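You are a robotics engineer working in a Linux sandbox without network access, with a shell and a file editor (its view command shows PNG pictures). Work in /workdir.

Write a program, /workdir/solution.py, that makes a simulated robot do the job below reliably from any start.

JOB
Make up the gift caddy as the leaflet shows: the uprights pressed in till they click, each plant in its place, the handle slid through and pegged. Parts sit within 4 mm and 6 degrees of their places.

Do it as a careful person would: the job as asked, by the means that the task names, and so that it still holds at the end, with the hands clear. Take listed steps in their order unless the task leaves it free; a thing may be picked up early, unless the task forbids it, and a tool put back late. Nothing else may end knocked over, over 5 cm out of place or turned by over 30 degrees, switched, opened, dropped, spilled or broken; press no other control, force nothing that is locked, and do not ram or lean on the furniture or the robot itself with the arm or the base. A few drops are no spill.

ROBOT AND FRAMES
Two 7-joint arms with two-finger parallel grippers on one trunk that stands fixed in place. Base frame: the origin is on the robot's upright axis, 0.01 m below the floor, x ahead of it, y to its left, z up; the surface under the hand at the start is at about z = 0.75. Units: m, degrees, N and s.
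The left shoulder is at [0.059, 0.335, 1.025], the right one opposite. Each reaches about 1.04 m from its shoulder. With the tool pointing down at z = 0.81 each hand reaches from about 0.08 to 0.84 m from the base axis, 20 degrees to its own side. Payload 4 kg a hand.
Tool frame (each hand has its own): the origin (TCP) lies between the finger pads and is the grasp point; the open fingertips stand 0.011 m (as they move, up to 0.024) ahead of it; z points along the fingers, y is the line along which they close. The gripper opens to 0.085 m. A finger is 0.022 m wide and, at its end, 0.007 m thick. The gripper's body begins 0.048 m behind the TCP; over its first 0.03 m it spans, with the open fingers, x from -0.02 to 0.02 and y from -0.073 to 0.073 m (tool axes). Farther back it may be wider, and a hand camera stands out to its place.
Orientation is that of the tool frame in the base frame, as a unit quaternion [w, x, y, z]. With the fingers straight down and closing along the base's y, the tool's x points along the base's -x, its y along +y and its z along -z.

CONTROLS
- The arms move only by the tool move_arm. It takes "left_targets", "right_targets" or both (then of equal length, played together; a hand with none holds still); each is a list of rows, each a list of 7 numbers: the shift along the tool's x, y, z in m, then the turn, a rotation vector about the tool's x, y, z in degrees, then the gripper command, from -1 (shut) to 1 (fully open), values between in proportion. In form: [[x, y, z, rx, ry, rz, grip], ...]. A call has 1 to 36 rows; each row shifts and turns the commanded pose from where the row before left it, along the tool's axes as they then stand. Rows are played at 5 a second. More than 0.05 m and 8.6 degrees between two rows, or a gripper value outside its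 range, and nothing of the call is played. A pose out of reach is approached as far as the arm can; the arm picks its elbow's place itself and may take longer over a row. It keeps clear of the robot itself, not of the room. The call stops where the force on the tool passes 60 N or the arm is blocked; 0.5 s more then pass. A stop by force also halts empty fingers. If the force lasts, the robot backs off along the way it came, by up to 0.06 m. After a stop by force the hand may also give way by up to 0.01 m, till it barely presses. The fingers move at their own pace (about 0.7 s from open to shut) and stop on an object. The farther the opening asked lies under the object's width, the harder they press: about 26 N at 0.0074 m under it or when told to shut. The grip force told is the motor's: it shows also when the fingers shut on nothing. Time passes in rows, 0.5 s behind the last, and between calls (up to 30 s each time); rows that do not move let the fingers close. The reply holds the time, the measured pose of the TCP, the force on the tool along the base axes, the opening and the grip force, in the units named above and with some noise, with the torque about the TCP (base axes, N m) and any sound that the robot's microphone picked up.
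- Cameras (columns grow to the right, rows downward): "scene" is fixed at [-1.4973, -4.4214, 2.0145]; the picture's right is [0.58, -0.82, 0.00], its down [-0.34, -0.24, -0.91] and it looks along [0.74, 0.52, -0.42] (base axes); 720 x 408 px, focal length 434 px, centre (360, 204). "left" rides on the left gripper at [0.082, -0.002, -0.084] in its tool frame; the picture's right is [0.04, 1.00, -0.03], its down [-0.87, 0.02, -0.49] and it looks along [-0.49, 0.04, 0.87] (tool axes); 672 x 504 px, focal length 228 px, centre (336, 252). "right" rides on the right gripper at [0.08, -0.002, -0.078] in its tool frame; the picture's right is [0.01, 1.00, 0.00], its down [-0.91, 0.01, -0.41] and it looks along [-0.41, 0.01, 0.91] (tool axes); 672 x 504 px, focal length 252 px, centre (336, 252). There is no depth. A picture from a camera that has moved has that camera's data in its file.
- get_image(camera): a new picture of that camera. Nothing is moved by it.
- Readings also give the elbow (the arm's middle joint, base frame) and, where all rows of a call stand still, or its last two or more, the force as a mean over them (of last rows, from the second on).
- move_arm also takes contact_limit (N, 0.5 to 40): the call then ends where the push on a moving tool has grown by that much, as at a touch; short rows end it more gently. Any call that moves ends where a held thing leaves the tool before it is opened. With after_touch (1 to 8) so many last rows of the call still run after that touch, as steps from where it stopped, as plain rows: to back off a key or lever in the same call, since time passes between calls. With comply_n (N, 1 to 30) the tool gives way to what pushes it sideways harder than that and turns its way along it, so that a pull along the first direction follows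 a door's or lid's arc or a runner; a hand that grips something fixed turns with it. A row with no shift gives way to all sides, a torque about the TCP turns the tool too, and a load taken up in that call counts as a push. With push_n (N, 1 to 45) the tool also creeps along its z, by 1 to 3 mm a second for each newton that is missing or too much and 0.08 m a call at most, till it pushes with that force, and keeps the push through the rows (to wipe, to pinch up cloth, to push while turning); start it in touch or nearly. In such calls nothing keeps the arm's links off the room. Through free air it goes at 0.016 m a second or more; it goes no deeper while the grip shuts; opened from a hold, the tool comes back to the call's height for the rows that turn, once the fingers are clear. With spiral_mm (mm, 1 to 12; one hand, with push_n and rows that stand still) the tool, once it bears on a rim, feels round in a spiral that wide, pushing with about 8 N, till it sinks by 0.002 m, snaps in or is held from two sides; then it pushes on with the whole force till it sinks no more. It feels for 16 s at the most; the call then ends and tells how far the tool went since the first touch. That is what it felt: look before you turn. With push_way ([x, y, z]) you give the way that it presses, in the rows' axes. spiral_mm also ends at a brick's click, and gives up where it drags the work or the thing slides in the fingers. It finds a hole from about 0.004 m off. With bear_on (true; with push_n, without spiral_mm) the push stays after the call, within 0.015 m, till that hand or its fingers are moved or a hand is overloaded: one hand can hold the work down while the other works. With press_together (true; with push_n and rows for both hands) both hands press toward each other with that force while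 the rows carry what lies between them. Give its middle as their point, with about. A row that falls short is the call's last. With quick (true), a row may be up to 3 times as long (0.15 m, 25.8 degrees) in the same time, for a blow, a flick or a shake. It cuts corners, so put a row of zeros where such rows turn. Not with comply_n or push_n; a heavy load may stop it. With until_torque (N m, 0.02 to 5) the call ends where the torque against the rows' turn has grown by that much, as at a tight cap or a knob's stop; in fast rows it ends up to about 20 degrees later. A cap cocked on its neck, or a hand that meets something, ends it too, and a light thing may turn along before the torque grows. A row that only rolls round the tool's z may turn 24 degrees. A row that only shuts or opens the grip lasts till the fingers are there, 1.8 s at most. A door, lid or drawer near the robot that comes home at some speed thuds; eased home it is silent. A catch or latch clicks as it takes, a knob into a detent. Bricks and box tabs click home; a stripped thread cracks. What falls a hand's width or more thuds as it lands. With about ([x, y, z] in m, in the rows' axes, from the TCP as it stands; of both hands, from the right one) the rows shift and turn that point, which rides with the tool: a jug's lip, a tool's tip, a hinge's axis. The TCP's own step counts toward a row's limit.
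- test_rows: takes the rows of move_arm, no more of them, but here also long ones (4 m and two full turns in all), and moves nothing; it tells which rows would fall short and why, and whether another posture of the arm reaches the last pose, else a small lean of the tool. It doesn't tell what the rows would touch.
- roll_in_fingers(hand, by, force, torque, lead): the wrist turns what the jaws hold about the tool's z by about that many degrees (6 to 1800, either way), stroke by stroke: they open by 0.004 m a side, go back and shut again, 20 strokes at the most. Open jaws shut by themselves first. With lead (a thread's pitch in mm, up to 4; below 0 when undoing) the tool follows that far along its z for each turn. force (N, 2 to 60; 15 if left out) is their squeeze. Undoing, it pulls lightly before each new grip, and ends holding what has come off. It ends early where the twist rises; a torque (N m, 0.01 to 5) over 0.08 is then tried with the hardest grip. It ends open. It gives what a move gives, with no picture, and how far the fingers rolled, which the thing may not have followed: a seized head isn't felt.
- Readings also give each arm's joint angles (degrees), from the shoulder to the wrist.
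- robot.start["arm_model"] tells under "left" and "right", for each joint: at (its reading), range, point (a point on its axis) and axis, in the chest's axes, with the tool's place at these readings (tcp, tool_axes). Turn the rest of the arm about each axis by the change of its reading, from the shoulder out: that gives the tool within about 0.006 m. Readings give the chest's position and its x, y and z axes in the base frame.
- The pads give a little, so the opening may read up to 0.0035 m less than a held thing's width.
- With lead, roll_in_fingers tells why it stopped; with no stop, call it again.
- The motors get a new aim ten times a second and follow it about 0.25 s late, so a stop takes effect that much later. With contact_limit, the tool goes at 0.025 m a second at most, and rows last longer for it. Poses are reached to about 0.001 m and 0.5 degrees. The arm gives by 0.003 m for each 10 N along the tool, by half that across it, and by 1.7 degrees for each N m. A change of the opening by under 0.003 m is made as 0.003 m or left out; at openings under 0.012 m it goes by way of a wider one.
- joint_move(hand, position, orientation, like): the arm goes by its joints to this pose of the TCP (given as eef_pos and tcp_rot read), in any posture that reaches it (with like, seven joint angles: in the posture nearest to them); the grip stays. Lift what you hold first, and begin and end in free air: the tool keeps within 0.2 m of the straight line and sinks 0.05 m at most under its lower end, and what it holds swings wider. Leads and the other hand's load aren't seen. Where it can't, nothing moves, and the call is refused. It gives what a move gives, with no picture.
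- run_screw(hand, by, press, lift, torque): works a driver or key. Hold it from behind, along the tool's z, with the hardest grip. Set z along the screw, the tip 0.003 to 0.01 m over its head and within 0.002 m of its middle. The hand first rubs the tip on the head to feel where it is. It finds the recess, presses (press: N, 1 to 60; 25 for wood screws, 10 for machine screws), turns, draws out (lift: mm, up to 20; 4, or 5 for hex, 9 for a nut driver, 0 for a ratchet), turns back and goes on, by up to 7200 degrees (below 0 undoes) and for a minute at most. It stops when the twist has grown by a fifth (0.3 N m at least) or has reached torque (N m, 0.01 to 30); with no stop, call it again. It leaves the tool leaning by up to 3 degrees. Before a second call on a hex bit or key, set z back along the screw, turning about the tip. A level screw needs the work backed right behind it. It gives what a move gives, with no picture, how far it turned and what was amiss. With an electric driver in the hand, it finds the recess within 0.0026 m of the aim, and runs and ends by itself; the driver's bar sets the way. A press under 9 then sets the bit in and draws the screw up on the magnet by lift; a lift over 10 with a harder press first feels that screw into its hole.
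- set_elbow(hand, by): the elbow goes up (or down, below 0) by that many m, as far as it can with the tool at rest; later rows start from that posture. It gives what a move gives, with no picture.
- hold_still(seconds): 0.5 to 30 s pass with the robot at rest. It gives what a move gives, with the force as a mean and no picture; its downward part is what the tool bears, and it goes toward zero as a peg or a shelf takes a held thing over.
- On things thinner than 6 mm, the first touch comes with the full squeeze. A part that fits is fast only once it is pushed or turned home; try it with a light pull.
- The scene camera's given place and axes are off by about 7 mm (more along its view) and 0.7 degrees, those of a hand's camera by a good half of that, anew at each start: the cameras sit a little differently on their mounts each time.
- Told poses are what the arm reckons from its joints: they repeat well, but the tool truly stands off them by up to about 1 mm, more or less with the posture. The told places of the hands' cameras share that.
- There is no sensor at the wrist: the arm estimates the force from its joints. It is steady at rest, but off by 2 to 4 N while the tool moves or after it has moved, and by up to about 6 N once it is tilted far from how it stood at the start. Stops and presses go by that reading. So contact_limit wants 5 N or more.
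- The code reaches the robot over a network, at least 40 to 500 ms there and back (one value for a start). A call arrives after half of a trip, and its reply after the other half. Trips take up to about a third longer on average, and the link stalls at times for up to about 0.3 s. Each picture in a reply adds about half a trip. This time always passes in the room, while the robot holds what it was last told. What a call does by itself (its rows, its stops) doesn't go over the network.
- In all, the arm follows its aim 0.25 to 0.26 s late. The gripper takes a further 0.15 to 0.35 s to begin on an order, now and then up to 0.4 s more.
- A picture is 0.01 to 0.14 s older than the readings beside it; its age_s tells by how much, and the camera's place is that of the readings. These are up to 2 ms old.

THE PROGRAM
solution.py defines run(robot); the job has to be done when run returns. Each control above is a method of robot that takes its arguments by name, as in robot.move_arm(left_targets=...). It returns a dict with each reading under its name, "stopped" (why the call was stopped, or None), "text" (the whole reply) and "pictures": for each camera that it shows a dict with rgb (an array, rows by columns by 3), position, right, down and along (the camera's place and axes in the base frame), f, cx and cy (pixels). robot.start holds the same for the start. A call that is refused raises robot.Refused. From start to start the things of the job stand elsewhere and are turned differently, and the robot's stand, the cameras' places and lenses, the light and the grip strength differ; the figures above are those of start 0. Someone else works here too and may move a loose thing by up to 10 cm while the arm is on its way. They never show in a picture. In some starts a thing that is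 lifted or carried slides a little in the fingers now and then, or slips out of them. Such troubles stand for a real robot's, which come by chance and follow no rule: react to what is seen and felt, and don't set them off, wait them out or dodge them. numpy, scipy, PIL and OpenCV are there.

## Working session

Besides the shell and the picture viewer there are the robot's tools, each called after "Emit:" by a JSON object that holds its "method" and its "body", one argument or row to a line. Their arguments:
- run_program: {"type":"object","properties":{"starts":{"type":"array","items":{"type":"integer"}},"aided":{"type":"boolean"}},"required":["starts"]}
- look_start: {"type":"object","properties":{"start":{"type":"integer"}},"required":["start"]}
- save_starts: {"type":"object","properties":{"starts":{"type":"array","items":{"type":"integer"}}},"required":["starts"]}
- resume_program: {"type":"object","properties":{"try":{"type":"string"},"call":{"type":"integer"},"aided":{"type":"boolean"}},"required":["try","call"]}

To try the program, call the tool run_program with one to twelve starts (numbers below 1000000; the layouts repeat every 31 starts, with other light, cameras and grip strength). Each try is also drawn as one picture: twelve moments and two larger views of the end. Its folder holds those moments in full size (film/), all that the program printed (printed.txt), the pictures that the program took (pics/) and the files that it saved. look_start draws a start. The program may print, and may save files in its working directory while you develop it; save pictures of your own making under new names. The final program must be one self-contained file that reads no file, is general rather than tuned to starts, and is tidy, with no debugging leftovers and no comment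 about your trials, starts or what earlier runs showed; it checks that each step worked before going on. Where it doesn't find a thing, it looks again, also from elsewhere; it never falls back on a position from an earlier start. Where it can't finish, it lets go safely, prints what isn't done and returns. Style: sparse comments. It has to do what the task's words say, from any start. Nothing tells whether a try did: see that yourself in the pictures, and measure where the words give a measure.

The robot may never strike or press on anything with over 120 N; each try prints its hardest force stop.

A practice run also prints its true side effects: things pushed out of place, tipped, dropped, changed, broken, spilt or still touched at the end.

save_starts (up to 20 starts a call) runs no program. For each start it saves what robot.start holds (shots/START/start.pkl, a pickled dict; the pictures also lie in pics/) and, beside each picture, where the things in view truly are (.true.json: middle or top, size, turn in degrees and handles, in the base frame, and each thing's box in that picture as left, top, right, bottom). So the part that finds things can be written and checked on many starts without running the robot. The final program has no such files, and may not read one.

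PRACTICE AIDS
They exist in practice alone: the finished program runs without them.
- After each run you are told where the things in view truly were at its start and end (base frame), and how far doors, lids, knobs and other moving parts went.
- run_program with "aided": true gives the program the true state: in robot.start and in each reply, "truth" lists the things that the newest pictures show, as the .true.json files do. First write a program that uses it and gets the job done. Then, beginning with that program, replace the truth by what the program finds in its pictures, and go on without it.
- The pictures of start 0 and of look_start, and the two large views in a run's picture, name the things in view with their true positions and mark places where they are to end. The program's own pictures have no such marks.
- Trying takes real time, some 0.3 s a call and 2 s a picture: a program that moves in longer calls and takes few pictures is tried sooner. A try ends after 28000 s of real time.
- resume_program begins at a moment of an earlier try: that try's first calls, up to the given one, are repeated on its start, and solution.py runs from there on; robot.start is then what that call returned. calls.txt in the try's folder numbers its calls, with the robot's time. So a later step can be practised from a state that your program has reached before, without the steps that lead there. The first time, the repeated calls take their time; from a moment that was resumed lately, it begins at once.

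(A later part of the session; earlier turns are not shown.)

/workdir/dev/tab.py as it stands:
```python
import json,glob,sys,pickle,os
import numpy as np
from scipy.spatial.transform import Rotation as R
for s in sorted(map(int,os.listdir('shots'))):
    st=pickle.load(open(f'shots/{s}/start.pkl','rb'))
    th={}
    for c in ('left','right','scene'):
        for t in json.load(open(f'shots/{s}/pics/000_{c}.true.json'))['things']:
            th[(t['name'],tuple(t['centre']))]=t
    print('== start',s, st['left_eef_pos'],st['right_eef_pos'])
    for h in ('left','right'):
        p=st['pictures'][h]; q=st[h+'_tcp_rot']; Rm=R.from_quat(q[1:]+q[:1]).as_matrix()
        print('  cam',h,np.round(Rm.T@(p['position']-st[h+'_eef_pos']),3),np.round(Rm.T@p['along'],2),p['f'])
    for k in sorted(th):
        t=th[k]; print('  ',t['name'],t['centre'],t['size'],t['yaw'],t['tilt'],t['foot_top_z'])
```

```bash
cd /workdir; python3 dev/tab.py > dev/tab.txt; grep -E "start|caddy|leaflet|holder|bar" dev/tab.txt | tail -50; cat > solution.py <<'E'
import numpy as np, pickle
from scipy.spatial.transform import Rotation as Rot

def pose(r,h):
    q=r[h+'_tcp_rot']
    return np.array(r[h+'_eef_pos']), Rot.from_quat([q[1],q[2],q[3],q[0]]).as_matrix()

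def down(yaw=0,pitch=0):
    return Rot.from_euler('z',yaw,degrees=True).as_matrix()@Rot.from_euler('y',-pitch,degrees=True).as_matrix()@np.diag([-1.,1,-1])

def run(robot):
    st={'r':robot.start}
    def go(h,p,R,g=1):
        p0,R0=pose(st['r'],h)
        p=np.array(p,float)
        rv=Rot.from_matrix(R0.T@R).as_rotvec(degrees=True)
        n=int(max(np.linalg.norm(p-p0)/0.04,np.linalg.norm(rv)/7))+1
        rows=[]
        Rc=R0
        for i in range(n):
            rows.append(list(Rc.T@(p-p0)/n)+list(rv/n)+[g])
            Rc=Rc@Rot.from_rotvec(rv/n,degrees=True).as_matrix()
        rows=[[float(x) for x in r] for r in rows]
        r=robot.move_arm(**{h+'_targets':rows})
        st['r']=r
        print(r['text']); print(list(r.keys()), list(r.get('pictures',{})))
        return r
    go('left',[0.4,0.35,1.1],down())
    for p,R in [([0.62,-0.05,1.08],down(0,35)),([0.72,-0.12,1.02],down(0,35)),([0.72,0.02,1.02],down(0,35)),([0.76,-0.13,0.95],down(0,35))]:
        go('right',p,R,-1)
        r=robot.get_image(camera='right')
        print(r['text']); print(list(r.keys()))
    print(r.get('truth'))
    print(robot.test_rows(right_targets=[[0,0,0.5,0,0,0,1]]))
E
```

```text
   handle bar [0.566, -0.3, 0.744] [0.318, 0.017, 0.021] -83.0 0 [0.734, 0.754]
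   parts holder [0.729, -0.552, 0.747] [0.207, 0.093, 0.027] -96.0 0 [0.734, 0.76]
   plant caddy [0.724, -0.287, 0.754] [0.264, 0.169, 0.041] -91.0 0 [0.734, 0.775]
== start 8 [0.5134, 0.179, 1.0295] [0.5058, -0.1993, 1.0066]
   handle bar [0.436, -0.118, 0.74] [0.312, 0.016, 0.02] -85.0 0 [0.73, 0.75]
   leaflet [0.917, -0.163, 0.871] [0.445, 0.204, 0.281] -72.0 0 [0.73, 1.011]
   parts holder [0.535, -0.471, 0.743] [0.202, 0.091, 0.026] -97.0 0 [0.73, 0.756]
   plant caddy [0.568, -0.139, 0.75] [0.259, 0.166, 0.04] -83.0 0 [0.73, 0.771]
== start 9 [0.5018, 0.208, 1.0032] [0.4344, -0.1507, 1.0634]
   handle bar [0.49, -0.135, 0.742] [0.326, 0.017, 0.021] -86.0 0 [0.731, 0.753]
   plant caddy [0.655, -0.126, 0.753] [0.271, 0.174, 0.042] 94.0 0 [0.731, 0.774]
== start 10 [0.5202, 0.1577, 1.0108] [0.3031, -0.5764, 1.0915]
   handle bar [0.552, -0.156, 0.757] [0.328, 0.017, 0.021] -87.0 0 [0.747, 0.768]
   plant caddy [0.687, -0.124, 0.768] [0.273, 0.175, 0.043] -84.0 0 [0.747, 0.789]
== start 11 [0.5402, 0.058, 1.1042] [0.4789, -0.4046, 1.0434]
   handle bar [0.42, -0.145, 0.758] [0.314, 0.016, 0.02] -99.0 0 [0.747, 0.768]
   parts holder [0.503, -0.569, 0.761] [0.204, 0.092, 0.026] -73.0 0 [0.747, 0.774]
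   plant caddy [0.553, -0.307, 0.768] [0.261, 0.167, 0.041] -84.0 0 [0.747, 0.788]
== start 12 [0.4518, 0.0855, 1.0296] [0.4419, -0.3164, 1.0591]
   handle bar [0.391, -0.203, 0.749] [0.288, 0.015, 0.019] -98.0 0 [0.739, 0.758]
   parts holder [0.412, -0.561, 0.752] [0.187, 0.084, 0.024] -98.0 0 [0.739, 0.764]
   plant caddy [0.561, -0.303, 0.758] [0.239, 0.153, 0.037] 15.0 0 [0.739, 0.777]
== start 13 [0.3725, 0.0486, 1.057] [0.4691, -0.2749, 1.0104]
   handle bar [0.368, -0.243, 0.758] [0.314, 0.016, 0.02] -94.0 0 [0.748, 0.768]
   leaflet [0.863, -0.244, 0.875] [0.404, 0.185, 0.255] -92.0 0 [0.748, 1.003]
   parts holder [0.57, -0.577, 0.761] [0.204, 0.092, 0.027] -91.0 0 [0.748, 0.774]
   plant caddy [0.536, -0.241, 0.768] [0.261, 0.167, 0.041] -113.0 0 [0.748, 0.788]
== start 14 [0.4493, 0.0936, 1.0625] [0.4166, -0.3484, 1.0724]
   handle bar [0.502, -0.123, 0.753] [0.295, 0.015, 0.019] 90.0 0 [0.743, 0.762]
   parts holder [0.624, -0.588, 0.756] [0.191, 0.086, 0.025] -89.0 0 [0.743, 0.768]
   plant caddy [0.691, -0.283, 0.762] [0.245, 0.157, 0.038] -72.0 0 [0.743, 0.782]
== start 15 [0.4685, 0.2746, 1.0876] [0.4202, -0.1874, 1.0854]
   handle bar [0.526, -0.179, 0.752] [0.297, 0.015, 0.019] 91.0 0 [0.742, 0.761]
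   plant caddy [0.659, -0.093, 0.761] [0.247, 0.158, 0.039] -102.0 0 [0.742, 0.781]
== start 16 [0.499, 0.2151, 0.9948] [0.4717, -0.2718, 1.0102]
   handle bar [0.463, -0.217, 0.746] [0.322, 0.017, 0.021] 78.0 0 [0.736, 0.757]
   parts holder [0.56, -0.395, 0.749] [0.209, 0.094, 0.027] -113.0 0 [0.736, 0.763]
   plant caddy [0.634, -0.137, 0.757] [0.268, 0.172, 0.042] -102.0 0 [0.736, 0.778]
== start 17 [0.5101, 0.1878, 1.0496] [0.49, -0.2351, 0.9963]
   handle bar [0.447, -0.195, 0.74] [0.303, 0.016, 0.02] -90.0 0 [0.73, 0.75]
   parts holder [0.693, -0.422, 0.743] [0.197, 0.089, 0.026] -98.0 0 [0.73, 0.756]
   plant caddy [0.639, -0.117, 0.75] [0.252, 0.161, 0.039] 3.0 0 [0.73, 0.77]
== start 18 [0.5352, 0.0941, 1.01] [0.5169, -0.389, 0.9949]
   handle bar [0.429, -0.223, 0.742] [0.295, 0.015, 0.019] 91.0 0 [0.732, 0.752]
   leaflet [0.876, -0.205, 0.863] [0.412, 0.189, 0.26] -101.0 0 [0.732, 0.993]
   parts holder [0.531, -0.47, 0.745] [0.192, 0.086, 0.025] -92.0 0 [0.732, 0.757]
   plant caddy [0.613, -0.173, 0.752] [0.245, 0.157, 0.038] -78.0 0 [0.732, 0.771]
== start 19 [0.484, 0.2482, 1.0597] [0.4137, -0.2014, 1.0862]
   handle bar [0.554, -0.16, 0.742] [0.298, 0.015, 0.019] -85.0 0 [0.732, 0.752]
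   plant caddy [0.725, -0.132, 0.752] [0.248, 0.159, 0.039] 115.0 0 [0.732, 0.771]
```

Emit:
{"method": "run_program", "body": {
  "starts": [0],
  "aided": true
}}

```text
start 0: the program ran to its end; ended at 12 s after 10 calls; force stops 0; side effects: none; picture: runs/004_start0/film.png
truly, at the start (base frame, m): plant caddy middle [0.673, -0.03, 0.771], turned 96.0 degrees; mini heather middle [0.742, 0.311, 0.822], turned 46.0 degrees; mini cyclamen middle [0.424, 0.185, 0.811], turned -143.0 degrees; mini heather middle [0.659, 0.146, 0.819], turned 153.0 degrees; mini heather middle [0.671, 0.461, 0.819], turned -86.0 degrees; mini cyclamen middle [0.532, 0.06, 0.811], turned 18.0 degrees; mini heather middle [0.499, 0.13, 0.822], turned 113.0 degrees; handle peg middle [0.45, -0.329, 0.772], turned -77.0 degrees; handle peg middle [0.806, -0.195, 0.772], turned 1.0 degrees; handle bar middle [0.445, -0.108, 0.76], turned -83.0 degrees; handle upright middle [0.621, -0.217, 0.851], turned 102.0 degrees; handle upright middle [0.635, -0.283, 0.851], turned 102.0 degrees; parts holder middle [0.637, -0.293, 0.763], turned -78.0 degrees
truly, at the end (base frame, m): plant caddy middle [0.673, -0.03, 0.771], turned 96.0 degrees; mini heather middle [0.742, 0.311, 0.822], turned 46.0 degrees; mini cyclamen middle [0.424, 0.185, 0.811], turned -143.0 degrees; mini heather middle [0.659, 0.146, 0.819], turned 153.0 degrees; mini heather middle [0.671, 0.461, 0.819], turned -86.0 degrees; mini cyclamen middle [0.532, 0.06, 0.811], turned 18.0 degrees; mini heather middle [0.499, 0.13, 0.822], turned 113.0 degrees; handle peg middle [0.806, -0.195, 0.772], turned 1.0 degrees; handle bar middle [0.445, -0.108, 0.76], turned -83.0 degrees;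 handle upright middle [0.621, -0.217, 0.851], turned 102.0 degrees; handle upright middle [0.635, -0.283, 0.851], turned 102.0 degrees; leaflet middle [0.928, 0.04, 0.889], turned -93.0 degrees; parts holder middle [0.637, -0.293, 0.763], turned -78.0 degrees
, 'size': [0.439, 0.201, 0.277], 'yaw': -93.0, 'tilt': 0, 'foot_top_z': [0.75, 1.027]}, {'name': 'parts holder', 'centre': [0.637, -0.293, 0.763], 'size': [0.207, 0.093, 0.027], 'yaw': -78.0, 'tilt': 0, 'foot_top_z': [0.75, 0.777]}]
{'stopped': None, 'text': 'right hand would fall short: row 1 (row 1: joint 4 at its end (1 is at the shoulder); short by 0.184 m and 0.0 degrees; no clear posture reaches the last pose from here)', 'right hand would fall short': 'row 1 (row 1: joint 4 at its end (1 is at the shoulder); short by 0.184 m and 0.0 degrees; no clear posture reaches the last pose from here)', 'truth': [{'name': 'plant caddy', 'centre': [0.673, -0.03, 0.771], 'size': [0.265, 0.17, 0.041], 'yaw': 96.0, 'tilt': 0, 'foot_top_z': [0.75, 0.791]}, {'name': 'mini heather', 'centre': [0.742, 0.311, 0.822], 'size': [0.058, 0.057, 0.144], 'yaw': 46.0, 'tilt': 0, 'foot_top_z': [0.75, 0.894]}, {'name': 'mini cyclamen', 'centre': [0.424, 0.185, 0.811], 'size': [0.058, 0.057, 0.122], 'yaw': -143.0, 'tilt': 0, 'foot_top_z': [0.75, 0.871]}, {'name': 'mini heather', 'centre': [0.659, 0.146, 0.819], 'size': [0.058, 0.057, 0.138], 'yaw': 153.0, 'tilt': 0, 'foot_top_z': [0.75, 0.888]}, {'name': 'mini heather', 'centre': [0.671, 0.461, 0.819], 'size': [0.058, 0.057, 0.138], 'yaw': -86.0, 'tilt': 0, 'foot_top_z': [0.75, 0.888]}, {'name': 'mini cyclamen', 'centre': [0.532, 0.06, 0.811], 'size': [0.058, 0.057, 0.122], 'yaw': 18.0, 'tilt': 0, 'foot_top_z': [0.75, 0.871]}, {'name': 'mini heather', 'centre': [0.499, 0.13, 0.822], 'size':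 [0.058, 0.057, 0.144], 'yaw': 113.0, 'tilt': 0, 'foot_top_z': [0.75, 0.894]}, {'name': 'handle peg', 'centre': [0.806, -0.195, 0.772], 'size': [0.017, 0.017, 0.045], 'yaw': 1.0, 'tilt': 0, 'foot_top_z': [0.75, 0.794]}, {'name': 'handle bar', 'centre': [0.445, -0.108, 0.76], 'size': [0.319, 0.017, 0.021], 'yaw': -83.0, 'tilt': 0, 'foot_top_z': [0.75, 0.771]}, {'name': 'handle upright', 'centre': [0.621, -0.217, 0.851], 'size': [0.012, 0.058, 0.195], 'yaw': 102.0, 'tilt': 0, 'foot_top_z': [0.754, 0.949]}, {'name': 'handle upright', 'centre': [0.635, -0.283, 0.851], 'size': [0.012, 0.058, 0.195], 'yaw': 102.0, 'tilt': 0, 'foot_top_z': [0.754, 0.949]}, {'name': 'leaflet', 'centre': [0.928, 0.04, 0.889], 'size': [0.439, 0.201, 0.277], 'yaw': -93.0, 'tilt': 0, 'foot_top_z': [0.75, 1.027]}, {'name': 'parts holder', 'centre': [0.637, -0.293, 0.763], 'size': [0.207, 0.093, 0.027], 'yaw': -78.0, 'tilt': 0, 'foot_top_z': [0.75, 0.777]}], 'pictures': {}}
```

```bash
cd /workdir; ls -R runs/004_start0; cat runs/004_start0/calls.txt; cut -c1-600 runs/004_start0/printed.txt | head -60
```

```text
runs/004_start0:
calls.txt
film
film.png
pics
printed.txt
solution.py

runs/004_start0/film:
00_0s.png
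01_0s.png
02_6s.png
03_6s.png
04_6s.png
05_6s.png
06_11s.png
07_11s.png
08_11s.png
09_11s.png
10_12s.png
11_12s.png

runs/004_start0/pics:
000_left.json
000_left.png
000_right.json
000_right.png
000_scene.json
000_scene.png
003_right.json
003_right.png
006_right.json
006_right.png
008_right.json
008_right.png
010_right.json
010_right.png
1 2.0 s move_arm
2 4.0 s move_arm
3 4.2 s get_image
4 5.9 s move_arm
5 6.2 s get_image
6 7.8 s move_arm
7 8.1 s get_image
8 10.8 s move_arm
9 11.1 s get_image
10 11.5 s test_rows
time_s: 2.0
left_eef_pos: [0.4002, 0.3504, 1.1006]
left_tcp_rot: [0.001, -0.001, 1.0, -0.001]
left_contact_force: [-0.1, -0.5, 0.4]
left_wrist_torque: [0.04, -0.21, 0.05]
left_grip_width: 0.0852
left_grip_force: 0.1
left_joint angles: [-53.1, 8.6, -57.0, 91.2, 7.2, 83.9, 175.6]
left_elbow: [0.0879, 0.3811, 1.4419]
right_eef_pos: [0.4867, -0.241, 1.0679]
right_tcp_rot: [0.0, 0.0, 1.0, 0.0]
right_contact_force: [1.4, 0.7, 1.1]
right_wrist_torque: [-0.09, 0.19, -0.04]
right_grip_width: 0.0852
right_grip_force: 0.1
right_joint angles: [-27.3, 29.9, -65.2, 80.2, 26.9, 86.7, 143.7]
right_elbow: [0.238, -0.432, 1.393]
left joints allow a turn about the tool's z of: [0.0, -350.0]
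chest position: [0.0, 0.0001, 1.0249]
chest axes: [[1.0, 0.0, 0.0], [0.0, 1.0, 0.0], [0.0, 0.0, 1.0]]
['stopped', 'text', 'time_s', 'left_eef_pos', 'left_tcp_rot', 'left_contact_force', 'left_wrist_torque', 'left_grip_width', 'left_grip_force', 'left_joint angles', 'left_elbow', 'right_eef_pos', 'right_tcp_rot', 'right_contact_force', 'right_wrist_torque', 'right_grip_width', 'right_grip_force', 'right_joint angles', 'right_elbow', "left joints allow a turn about the tool's z of", 'chest position', 'chest axes', 'truth', 'pictures'] []
time_s: 4.0
left_eef_pos: [0.4004, 0.35, 1.1003]
left_tcp_rot: [0.001, -0.001, 1.0, 0.0]
left_contact_force: [0.1, -0.4, 0.0]
left_wrist_torque: [0.04, -0.14, 0.07]
left_grip_width: 0.0852
left_grip_force: 0.0
left_joint angles: [-52.7, 8.7, -56.9, 91.2, 7.4, 84.0, 175.3]
left_elbow: [0.0891, 0.3819, 1.442]
right_eef_pos: [0.6198, -0.0501, 1.08]
right_tcp_rot: [0.299, -0.001, 0.954, -0.001]
right_contact_force: [0.9, -0.1, 0.9]
right_wrist_torque: [-0.07, 0.22, 0.0]
right_grip_width: 0.0
right_grip_force: 18.9
right_joint angles: [6.7, 31.9, -50.1, 78.9, 56.4, 63.4, 113.3]
right_elbow: [0.277, -0.3121, 1.3851]
right joints allow a turn about the tool's z of: [360.0, -70.0]
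chest position: [0.0, 0.0001, 1.0249]
chest axes: [[1.0, 0.0, 0.0], [0.0, 1.0, 0.0], [0.0, 0.0, 1.0]]
['stopped', 'text', 'time_s', 'left_eef_pos', 'left_tcp_rot', 'left_contact_force', 'left_wrist_torque', 'left_grip_width', 'left_grip_force', 'left_joint angles', 'left_elbow', 'right_eef_pos', 'right_tcp_rot', 'right_contact_force', 'right_wrist_torque', 'right_grip_width', 'right_grip_force', 'right_joint angles', 'right_elbow', "right joints allow a turn about the tool's z of", 'chest position', 'chest axes', 'truth', 'pictures'] []
taken
['stopped', 'text', 'taken', 'truth', 'pictures']
time_s: 5.9
left_eef_pos: [0.4004, 0.3501, 1.1004]
left_tcp_rot: [0.001, -0.001, 1.0, 0.0]
left_contact_force: [0.2, -0.5, 0.0]
left_wrist_torque: [0.04, -0.11, 0.09]
left_grip_width: 0.0852
left_grip_force: 0.1
left_joint angles: [-52.8, 8.7, -56.9, 91.2, 7.3, 84.0, 175.4]
left_elbow: [0.0891, 0.381, 1.4423]
right_eef_pos: [0.7206, -0.1206, 1.0201]
right_tcp_rot: [0.301, 0.001, 0.954, 0.001]
right_contact_force: [0.5, 1.4, 0.6]
right_wrist_torque: [-0.22, 0.11, -0.13]
right_grip_width: 0.0
right_grip_force: 18.9
right_joint angles: [-1.7, 41.4, -48.2, 75.0, 60.9, 54.7, 120.8]
```

View /workdir/runs/004_start0/film.png

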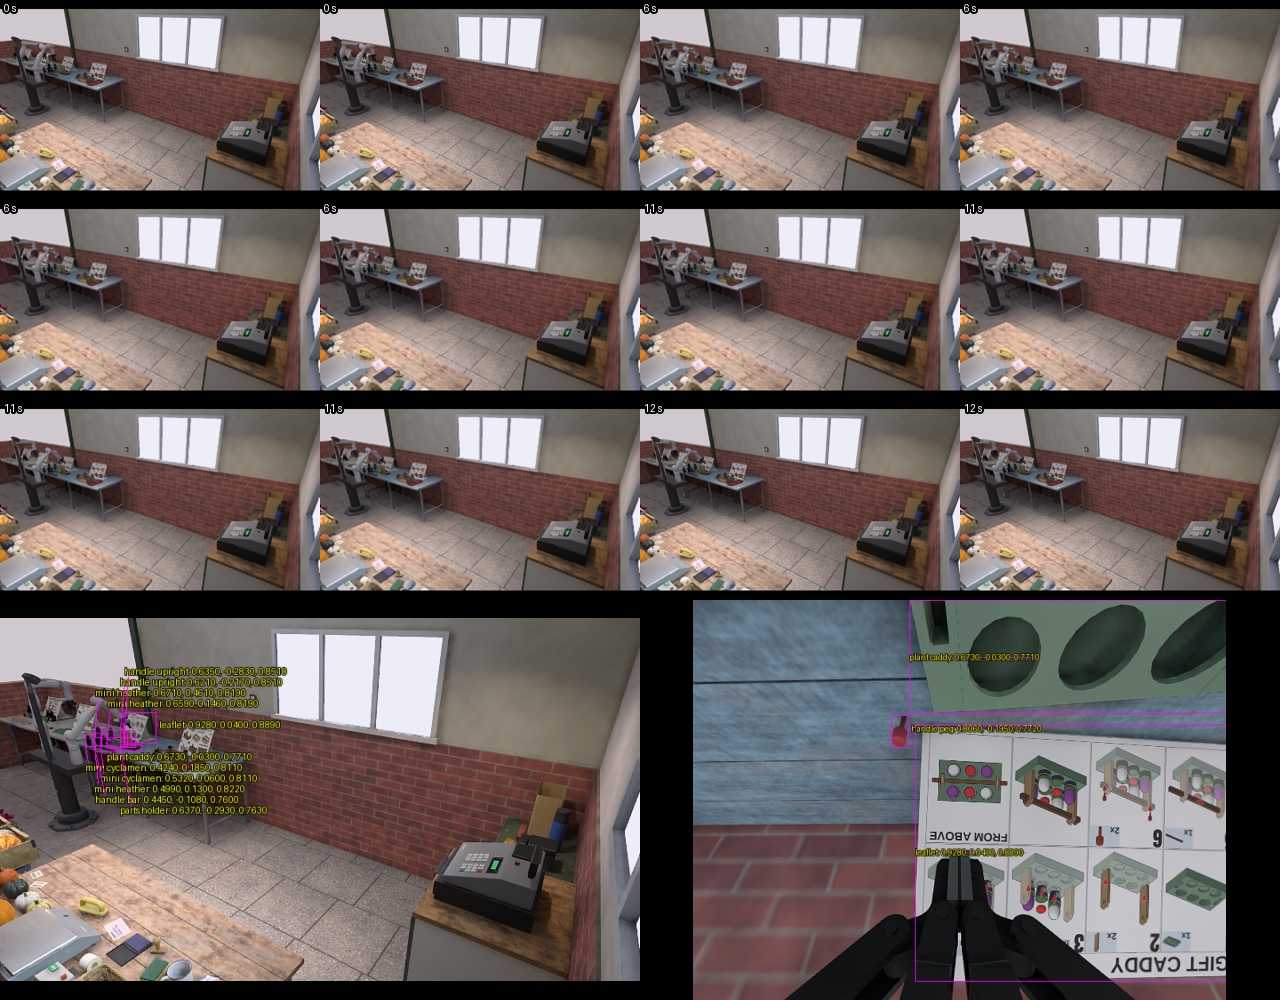

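```bash
cd /workdir; python3 -c "
from PIL import Image
for n in ('003','006','008','010'):
    im=Image.open(f'runs/004_start0/pics/{n}_right.png').rotate(180); im.resize((1344,1008),Image.LANCZOS).save(f'pics/l{n}.png')
"
```

```text
(no output)
```

View /workdir/pics/l008.png

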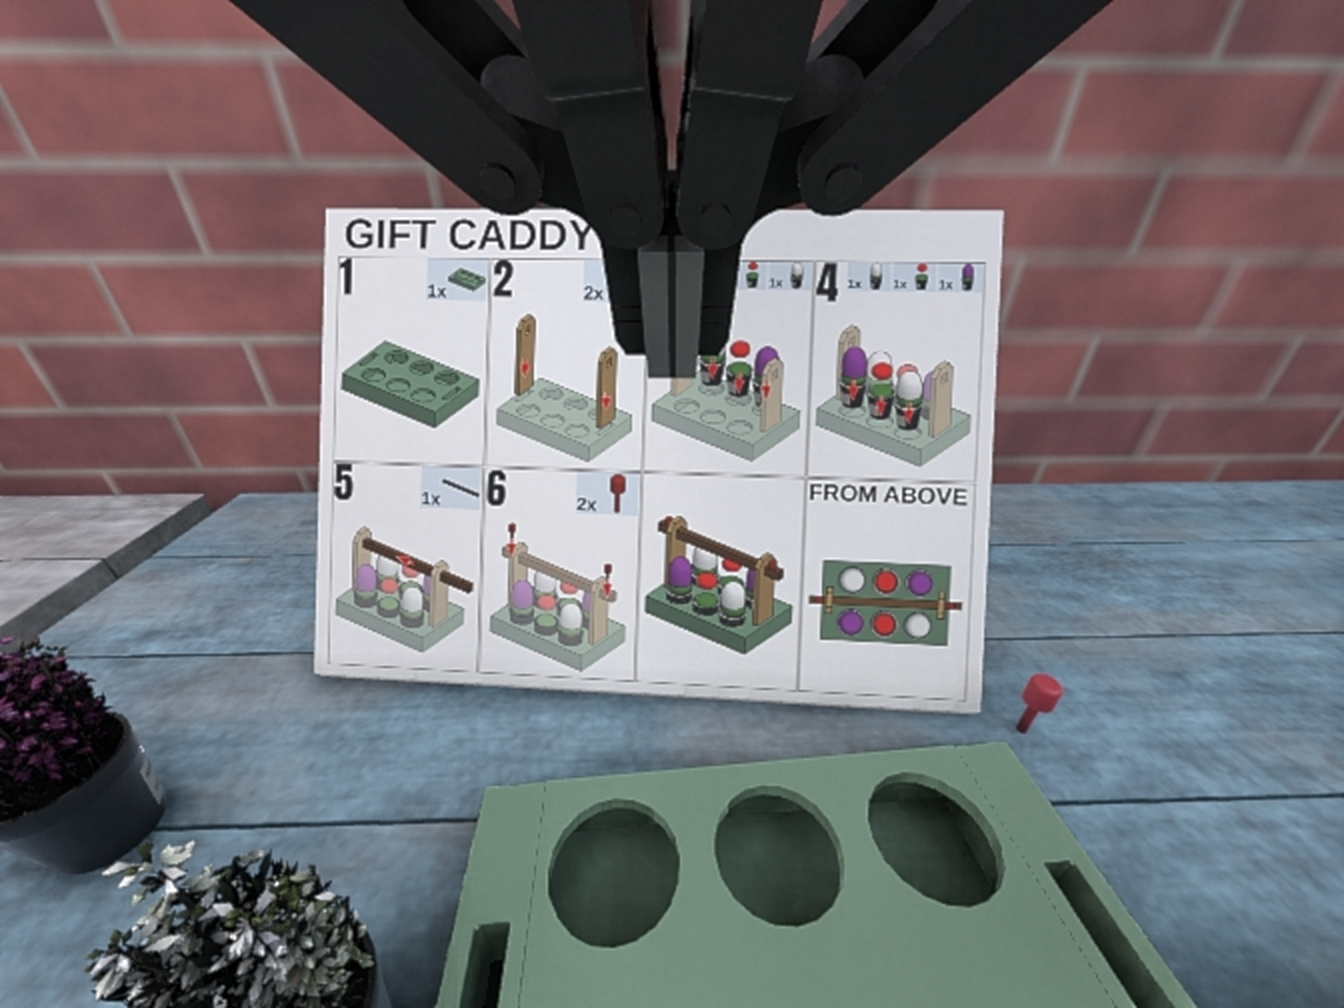

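View /workdir/pics/l003.png

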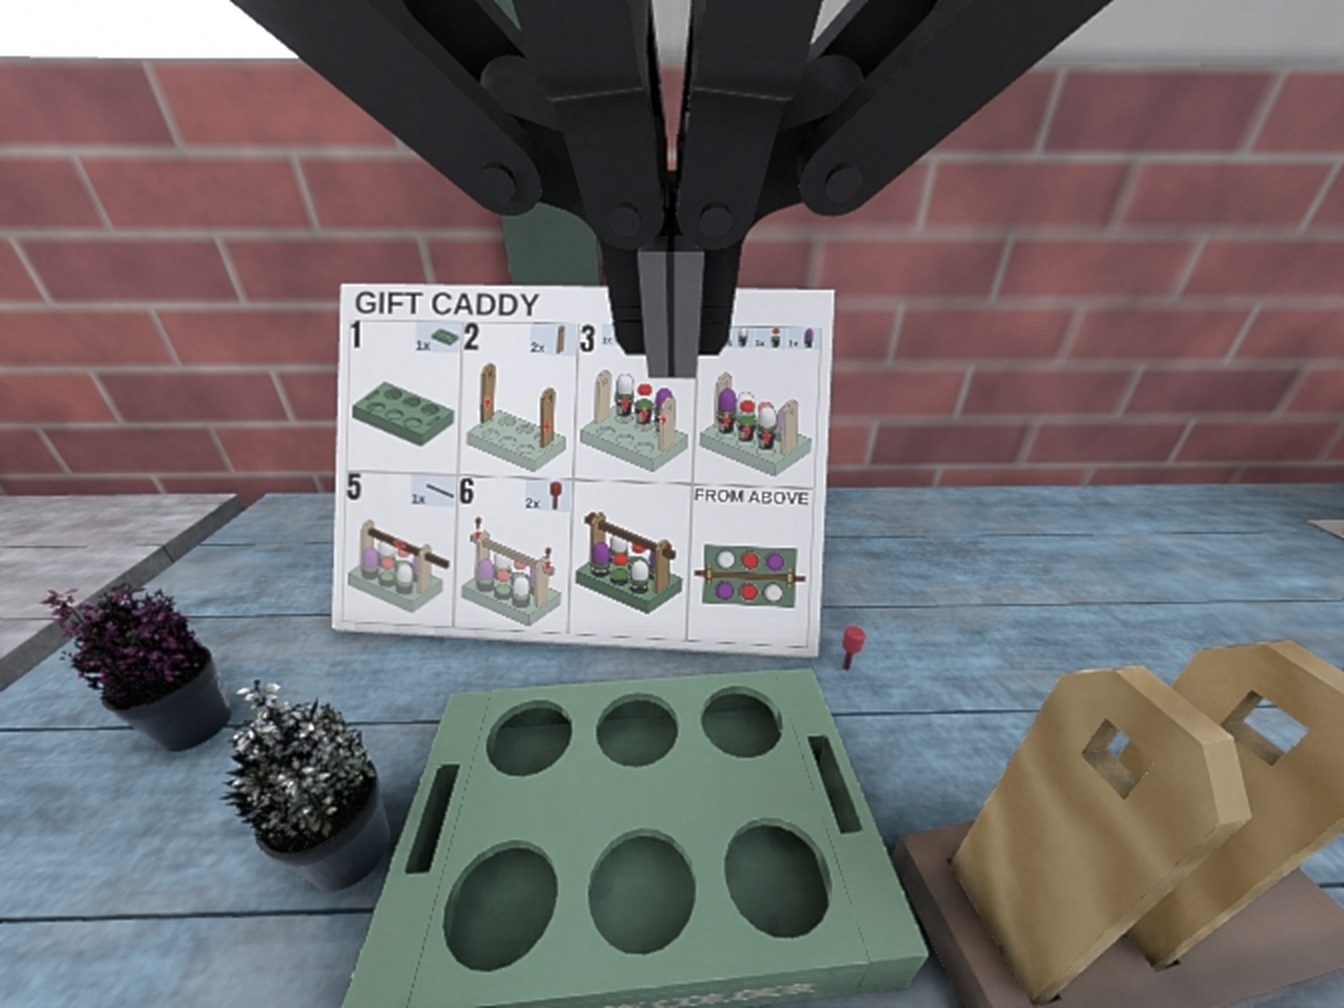

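```bash
cd /workdir; cat > dev/mont.py <<'E'
import sys
from PIL import Image, ImageDraw
def mont(files,out,cols=3,rot=180,w=640,labels=None):
    ims=[Image.open(f).convert('RGB') if isinstance(f,str) else Image.fromarray(f) for f in files]
    h=int(w*ims[0].height/ims[0].width)
    rows=(len(ims)+cols-1)//cols
    M=Image.new('RGB',(cols*w,rows*h))
    for i,im in enumerate(ims):
        im=im.rotate(rot).resize((w,h),Image.LANCZOS)
        ImageDraw.Draw(im).text((5,5),(labels[i] if labels else files[i] if isinstance(files[i],str) else str(i)),fill=(255,255,0))
        M.paste(im,((i%cols)*w,(i//cols)*h))
    M.save(out)
if __name__=='__main__':
    mont(sys.argv[4:],sys.argv[1],int(sys.argv[2]),w=int(sys.argv[3]))
E
python3 dev/mont.py pics/m1.png 3 640 $(for i in 2 3 4 5 6 7 8 9 10; do echo shots/$i/pics/000_right.png; done); python3 dev/mont.py pics/m2.png 3 640 $(for i in 11 12 13 14 15 16 17 18 19; do echo shots/$i/pics/000_right.png; done); grep -E "start|peg" dev/tab.txt | tail -32
```

```text
== start 9 [0.5018, 0.208, 1.0032] [0.4344, -0.1507, 1.0634]
   handle peg [0.53, -0.53, 0.754] [0.017, 0.017, 0.046] 10.0 0 [0.731, 0.777]
   handle peg [0.607, -0.373, 0.754] [0.017, 0.017, 0.046] -66.0 0 [0.731, 0.777]
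== start 10 [0.5202, 0.1577, 1.0108] [0.3031, -0.5764, 1.0915]
   handle peg [0.717, -0.382, 0.77] [0.017, 0.017, 0.046] -146.0 0 [0.747, 0.792]
   handle peg [0.776, -0.388, 0.77] [0.017, 0.017, 0.046] 88.0 0 [0.747, 0.792]
== start 11 [0.5402, 0.058, 1.1042] [0.4789, -0.4046, 1.0434]
   handle peg [0.363, -0.453, 0.769] [0.016, 0.016, 0.044] -39.0 0 [0.747, 0.791]
   handle peg [0.75, -0.523, 0.769] [0.016, 0.016, 0.044] -46.0 0 [0.747, 0.791]
== start 12 [0.4518, 0.0855, 1.0296] [0.4419, -0.3164, 1.0591]
   handle peg [0.519, -0.452, 0.759] [0.015, 0.015, 0.04] 75.0 0 [0.739, 0.78]
   handle peg [0.658, -0.539, 0.759] [0.015, 0.015, 0.04] 24.0 0 [0.739, 0.78]
== start 13 [0.3725, 0.0486, 1.057] [0.4691, -0.2749, 1.0104]
   handle peg [0.419, -0.488, 0.77] [0.016, 0.016, 0.044] -62.0 0 [0.748, 0.792]
   handle peg [0.548, -0.712, 0.77] [0.016, 0.016, 0.044] -66.0 0 [0.748, 0.792]
== start 14 [0.4493, 0.0936, 1.0625] [0.4166, -0.3484, 1.0724]
   handle peg [0.511, -0.38, 0.764] [0.015, 0.015, 0.041] -97.0 0 [0.743, 0.784]
== start 15 [0.4685, 0.2746, 1.0876] [0.4202, -0.1874, 1.0854]
   handle peg [0.663, -0.517, 0.763] [0.015, 0.015, 0.041] 124.0 0 [0.742, 0.784]
   handle peg [0.788, -0.127, 0.763] [0.015, 0.015, 0.041] -40.0 0 [0.742, 0.784]
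== start 16 [0.499, 0.2151, 0.9948] [0.4717, -0.2718, 1.0102]
   handle peg [0.405, -0.434, 0.758] [0.017, 0.017, 0.045] -89.0 0 [0.736, 0.781]
   handle peg [0.748, -0.285, 0.758] [0.017, 0.017, 0.045] -43.0 0 [0.736, 0.781]
== start 17 [0.5101, 0.1878, 1.0496] [0.49, -0.2351, 0.9963]
   handle peg [0.548, -0.415, 0.751] [0.016, 0.016, 0.042] -66.0 0 [0.73, 0.773]
   handle peg [0.644, -0.54, 0.751] [0.016, 0.016, 0.042] 154.0 0 [0.73, 0.773]
== start 18 [0.5352, 0.0941, 1.01] [0.5169, -0.389, 0.9949]
   handle peg [0.442, -0.401, 0.753] [0.015, 0.015, 0.041] -160.0 0 [0.732, 0.774]
   handle peg [0.665, -0.605, 0.753] [0.015, 0.015, 0.041] 41.0 0 [0.732, 0.774]
== start 19 [0.484, 0.2482, 1.0597] [0.4137, -0.2014, 1.0862]
   handle peg [0.528, -0.419, 0.753] [0.015, 0.015, 0.042] -29.0 0 [0.732, 0.774]
   handle peg [0.551, -0.575, 0.753] [0.015, 0.015, 0.042] 65.0 0 [0.732, 0.774]
```

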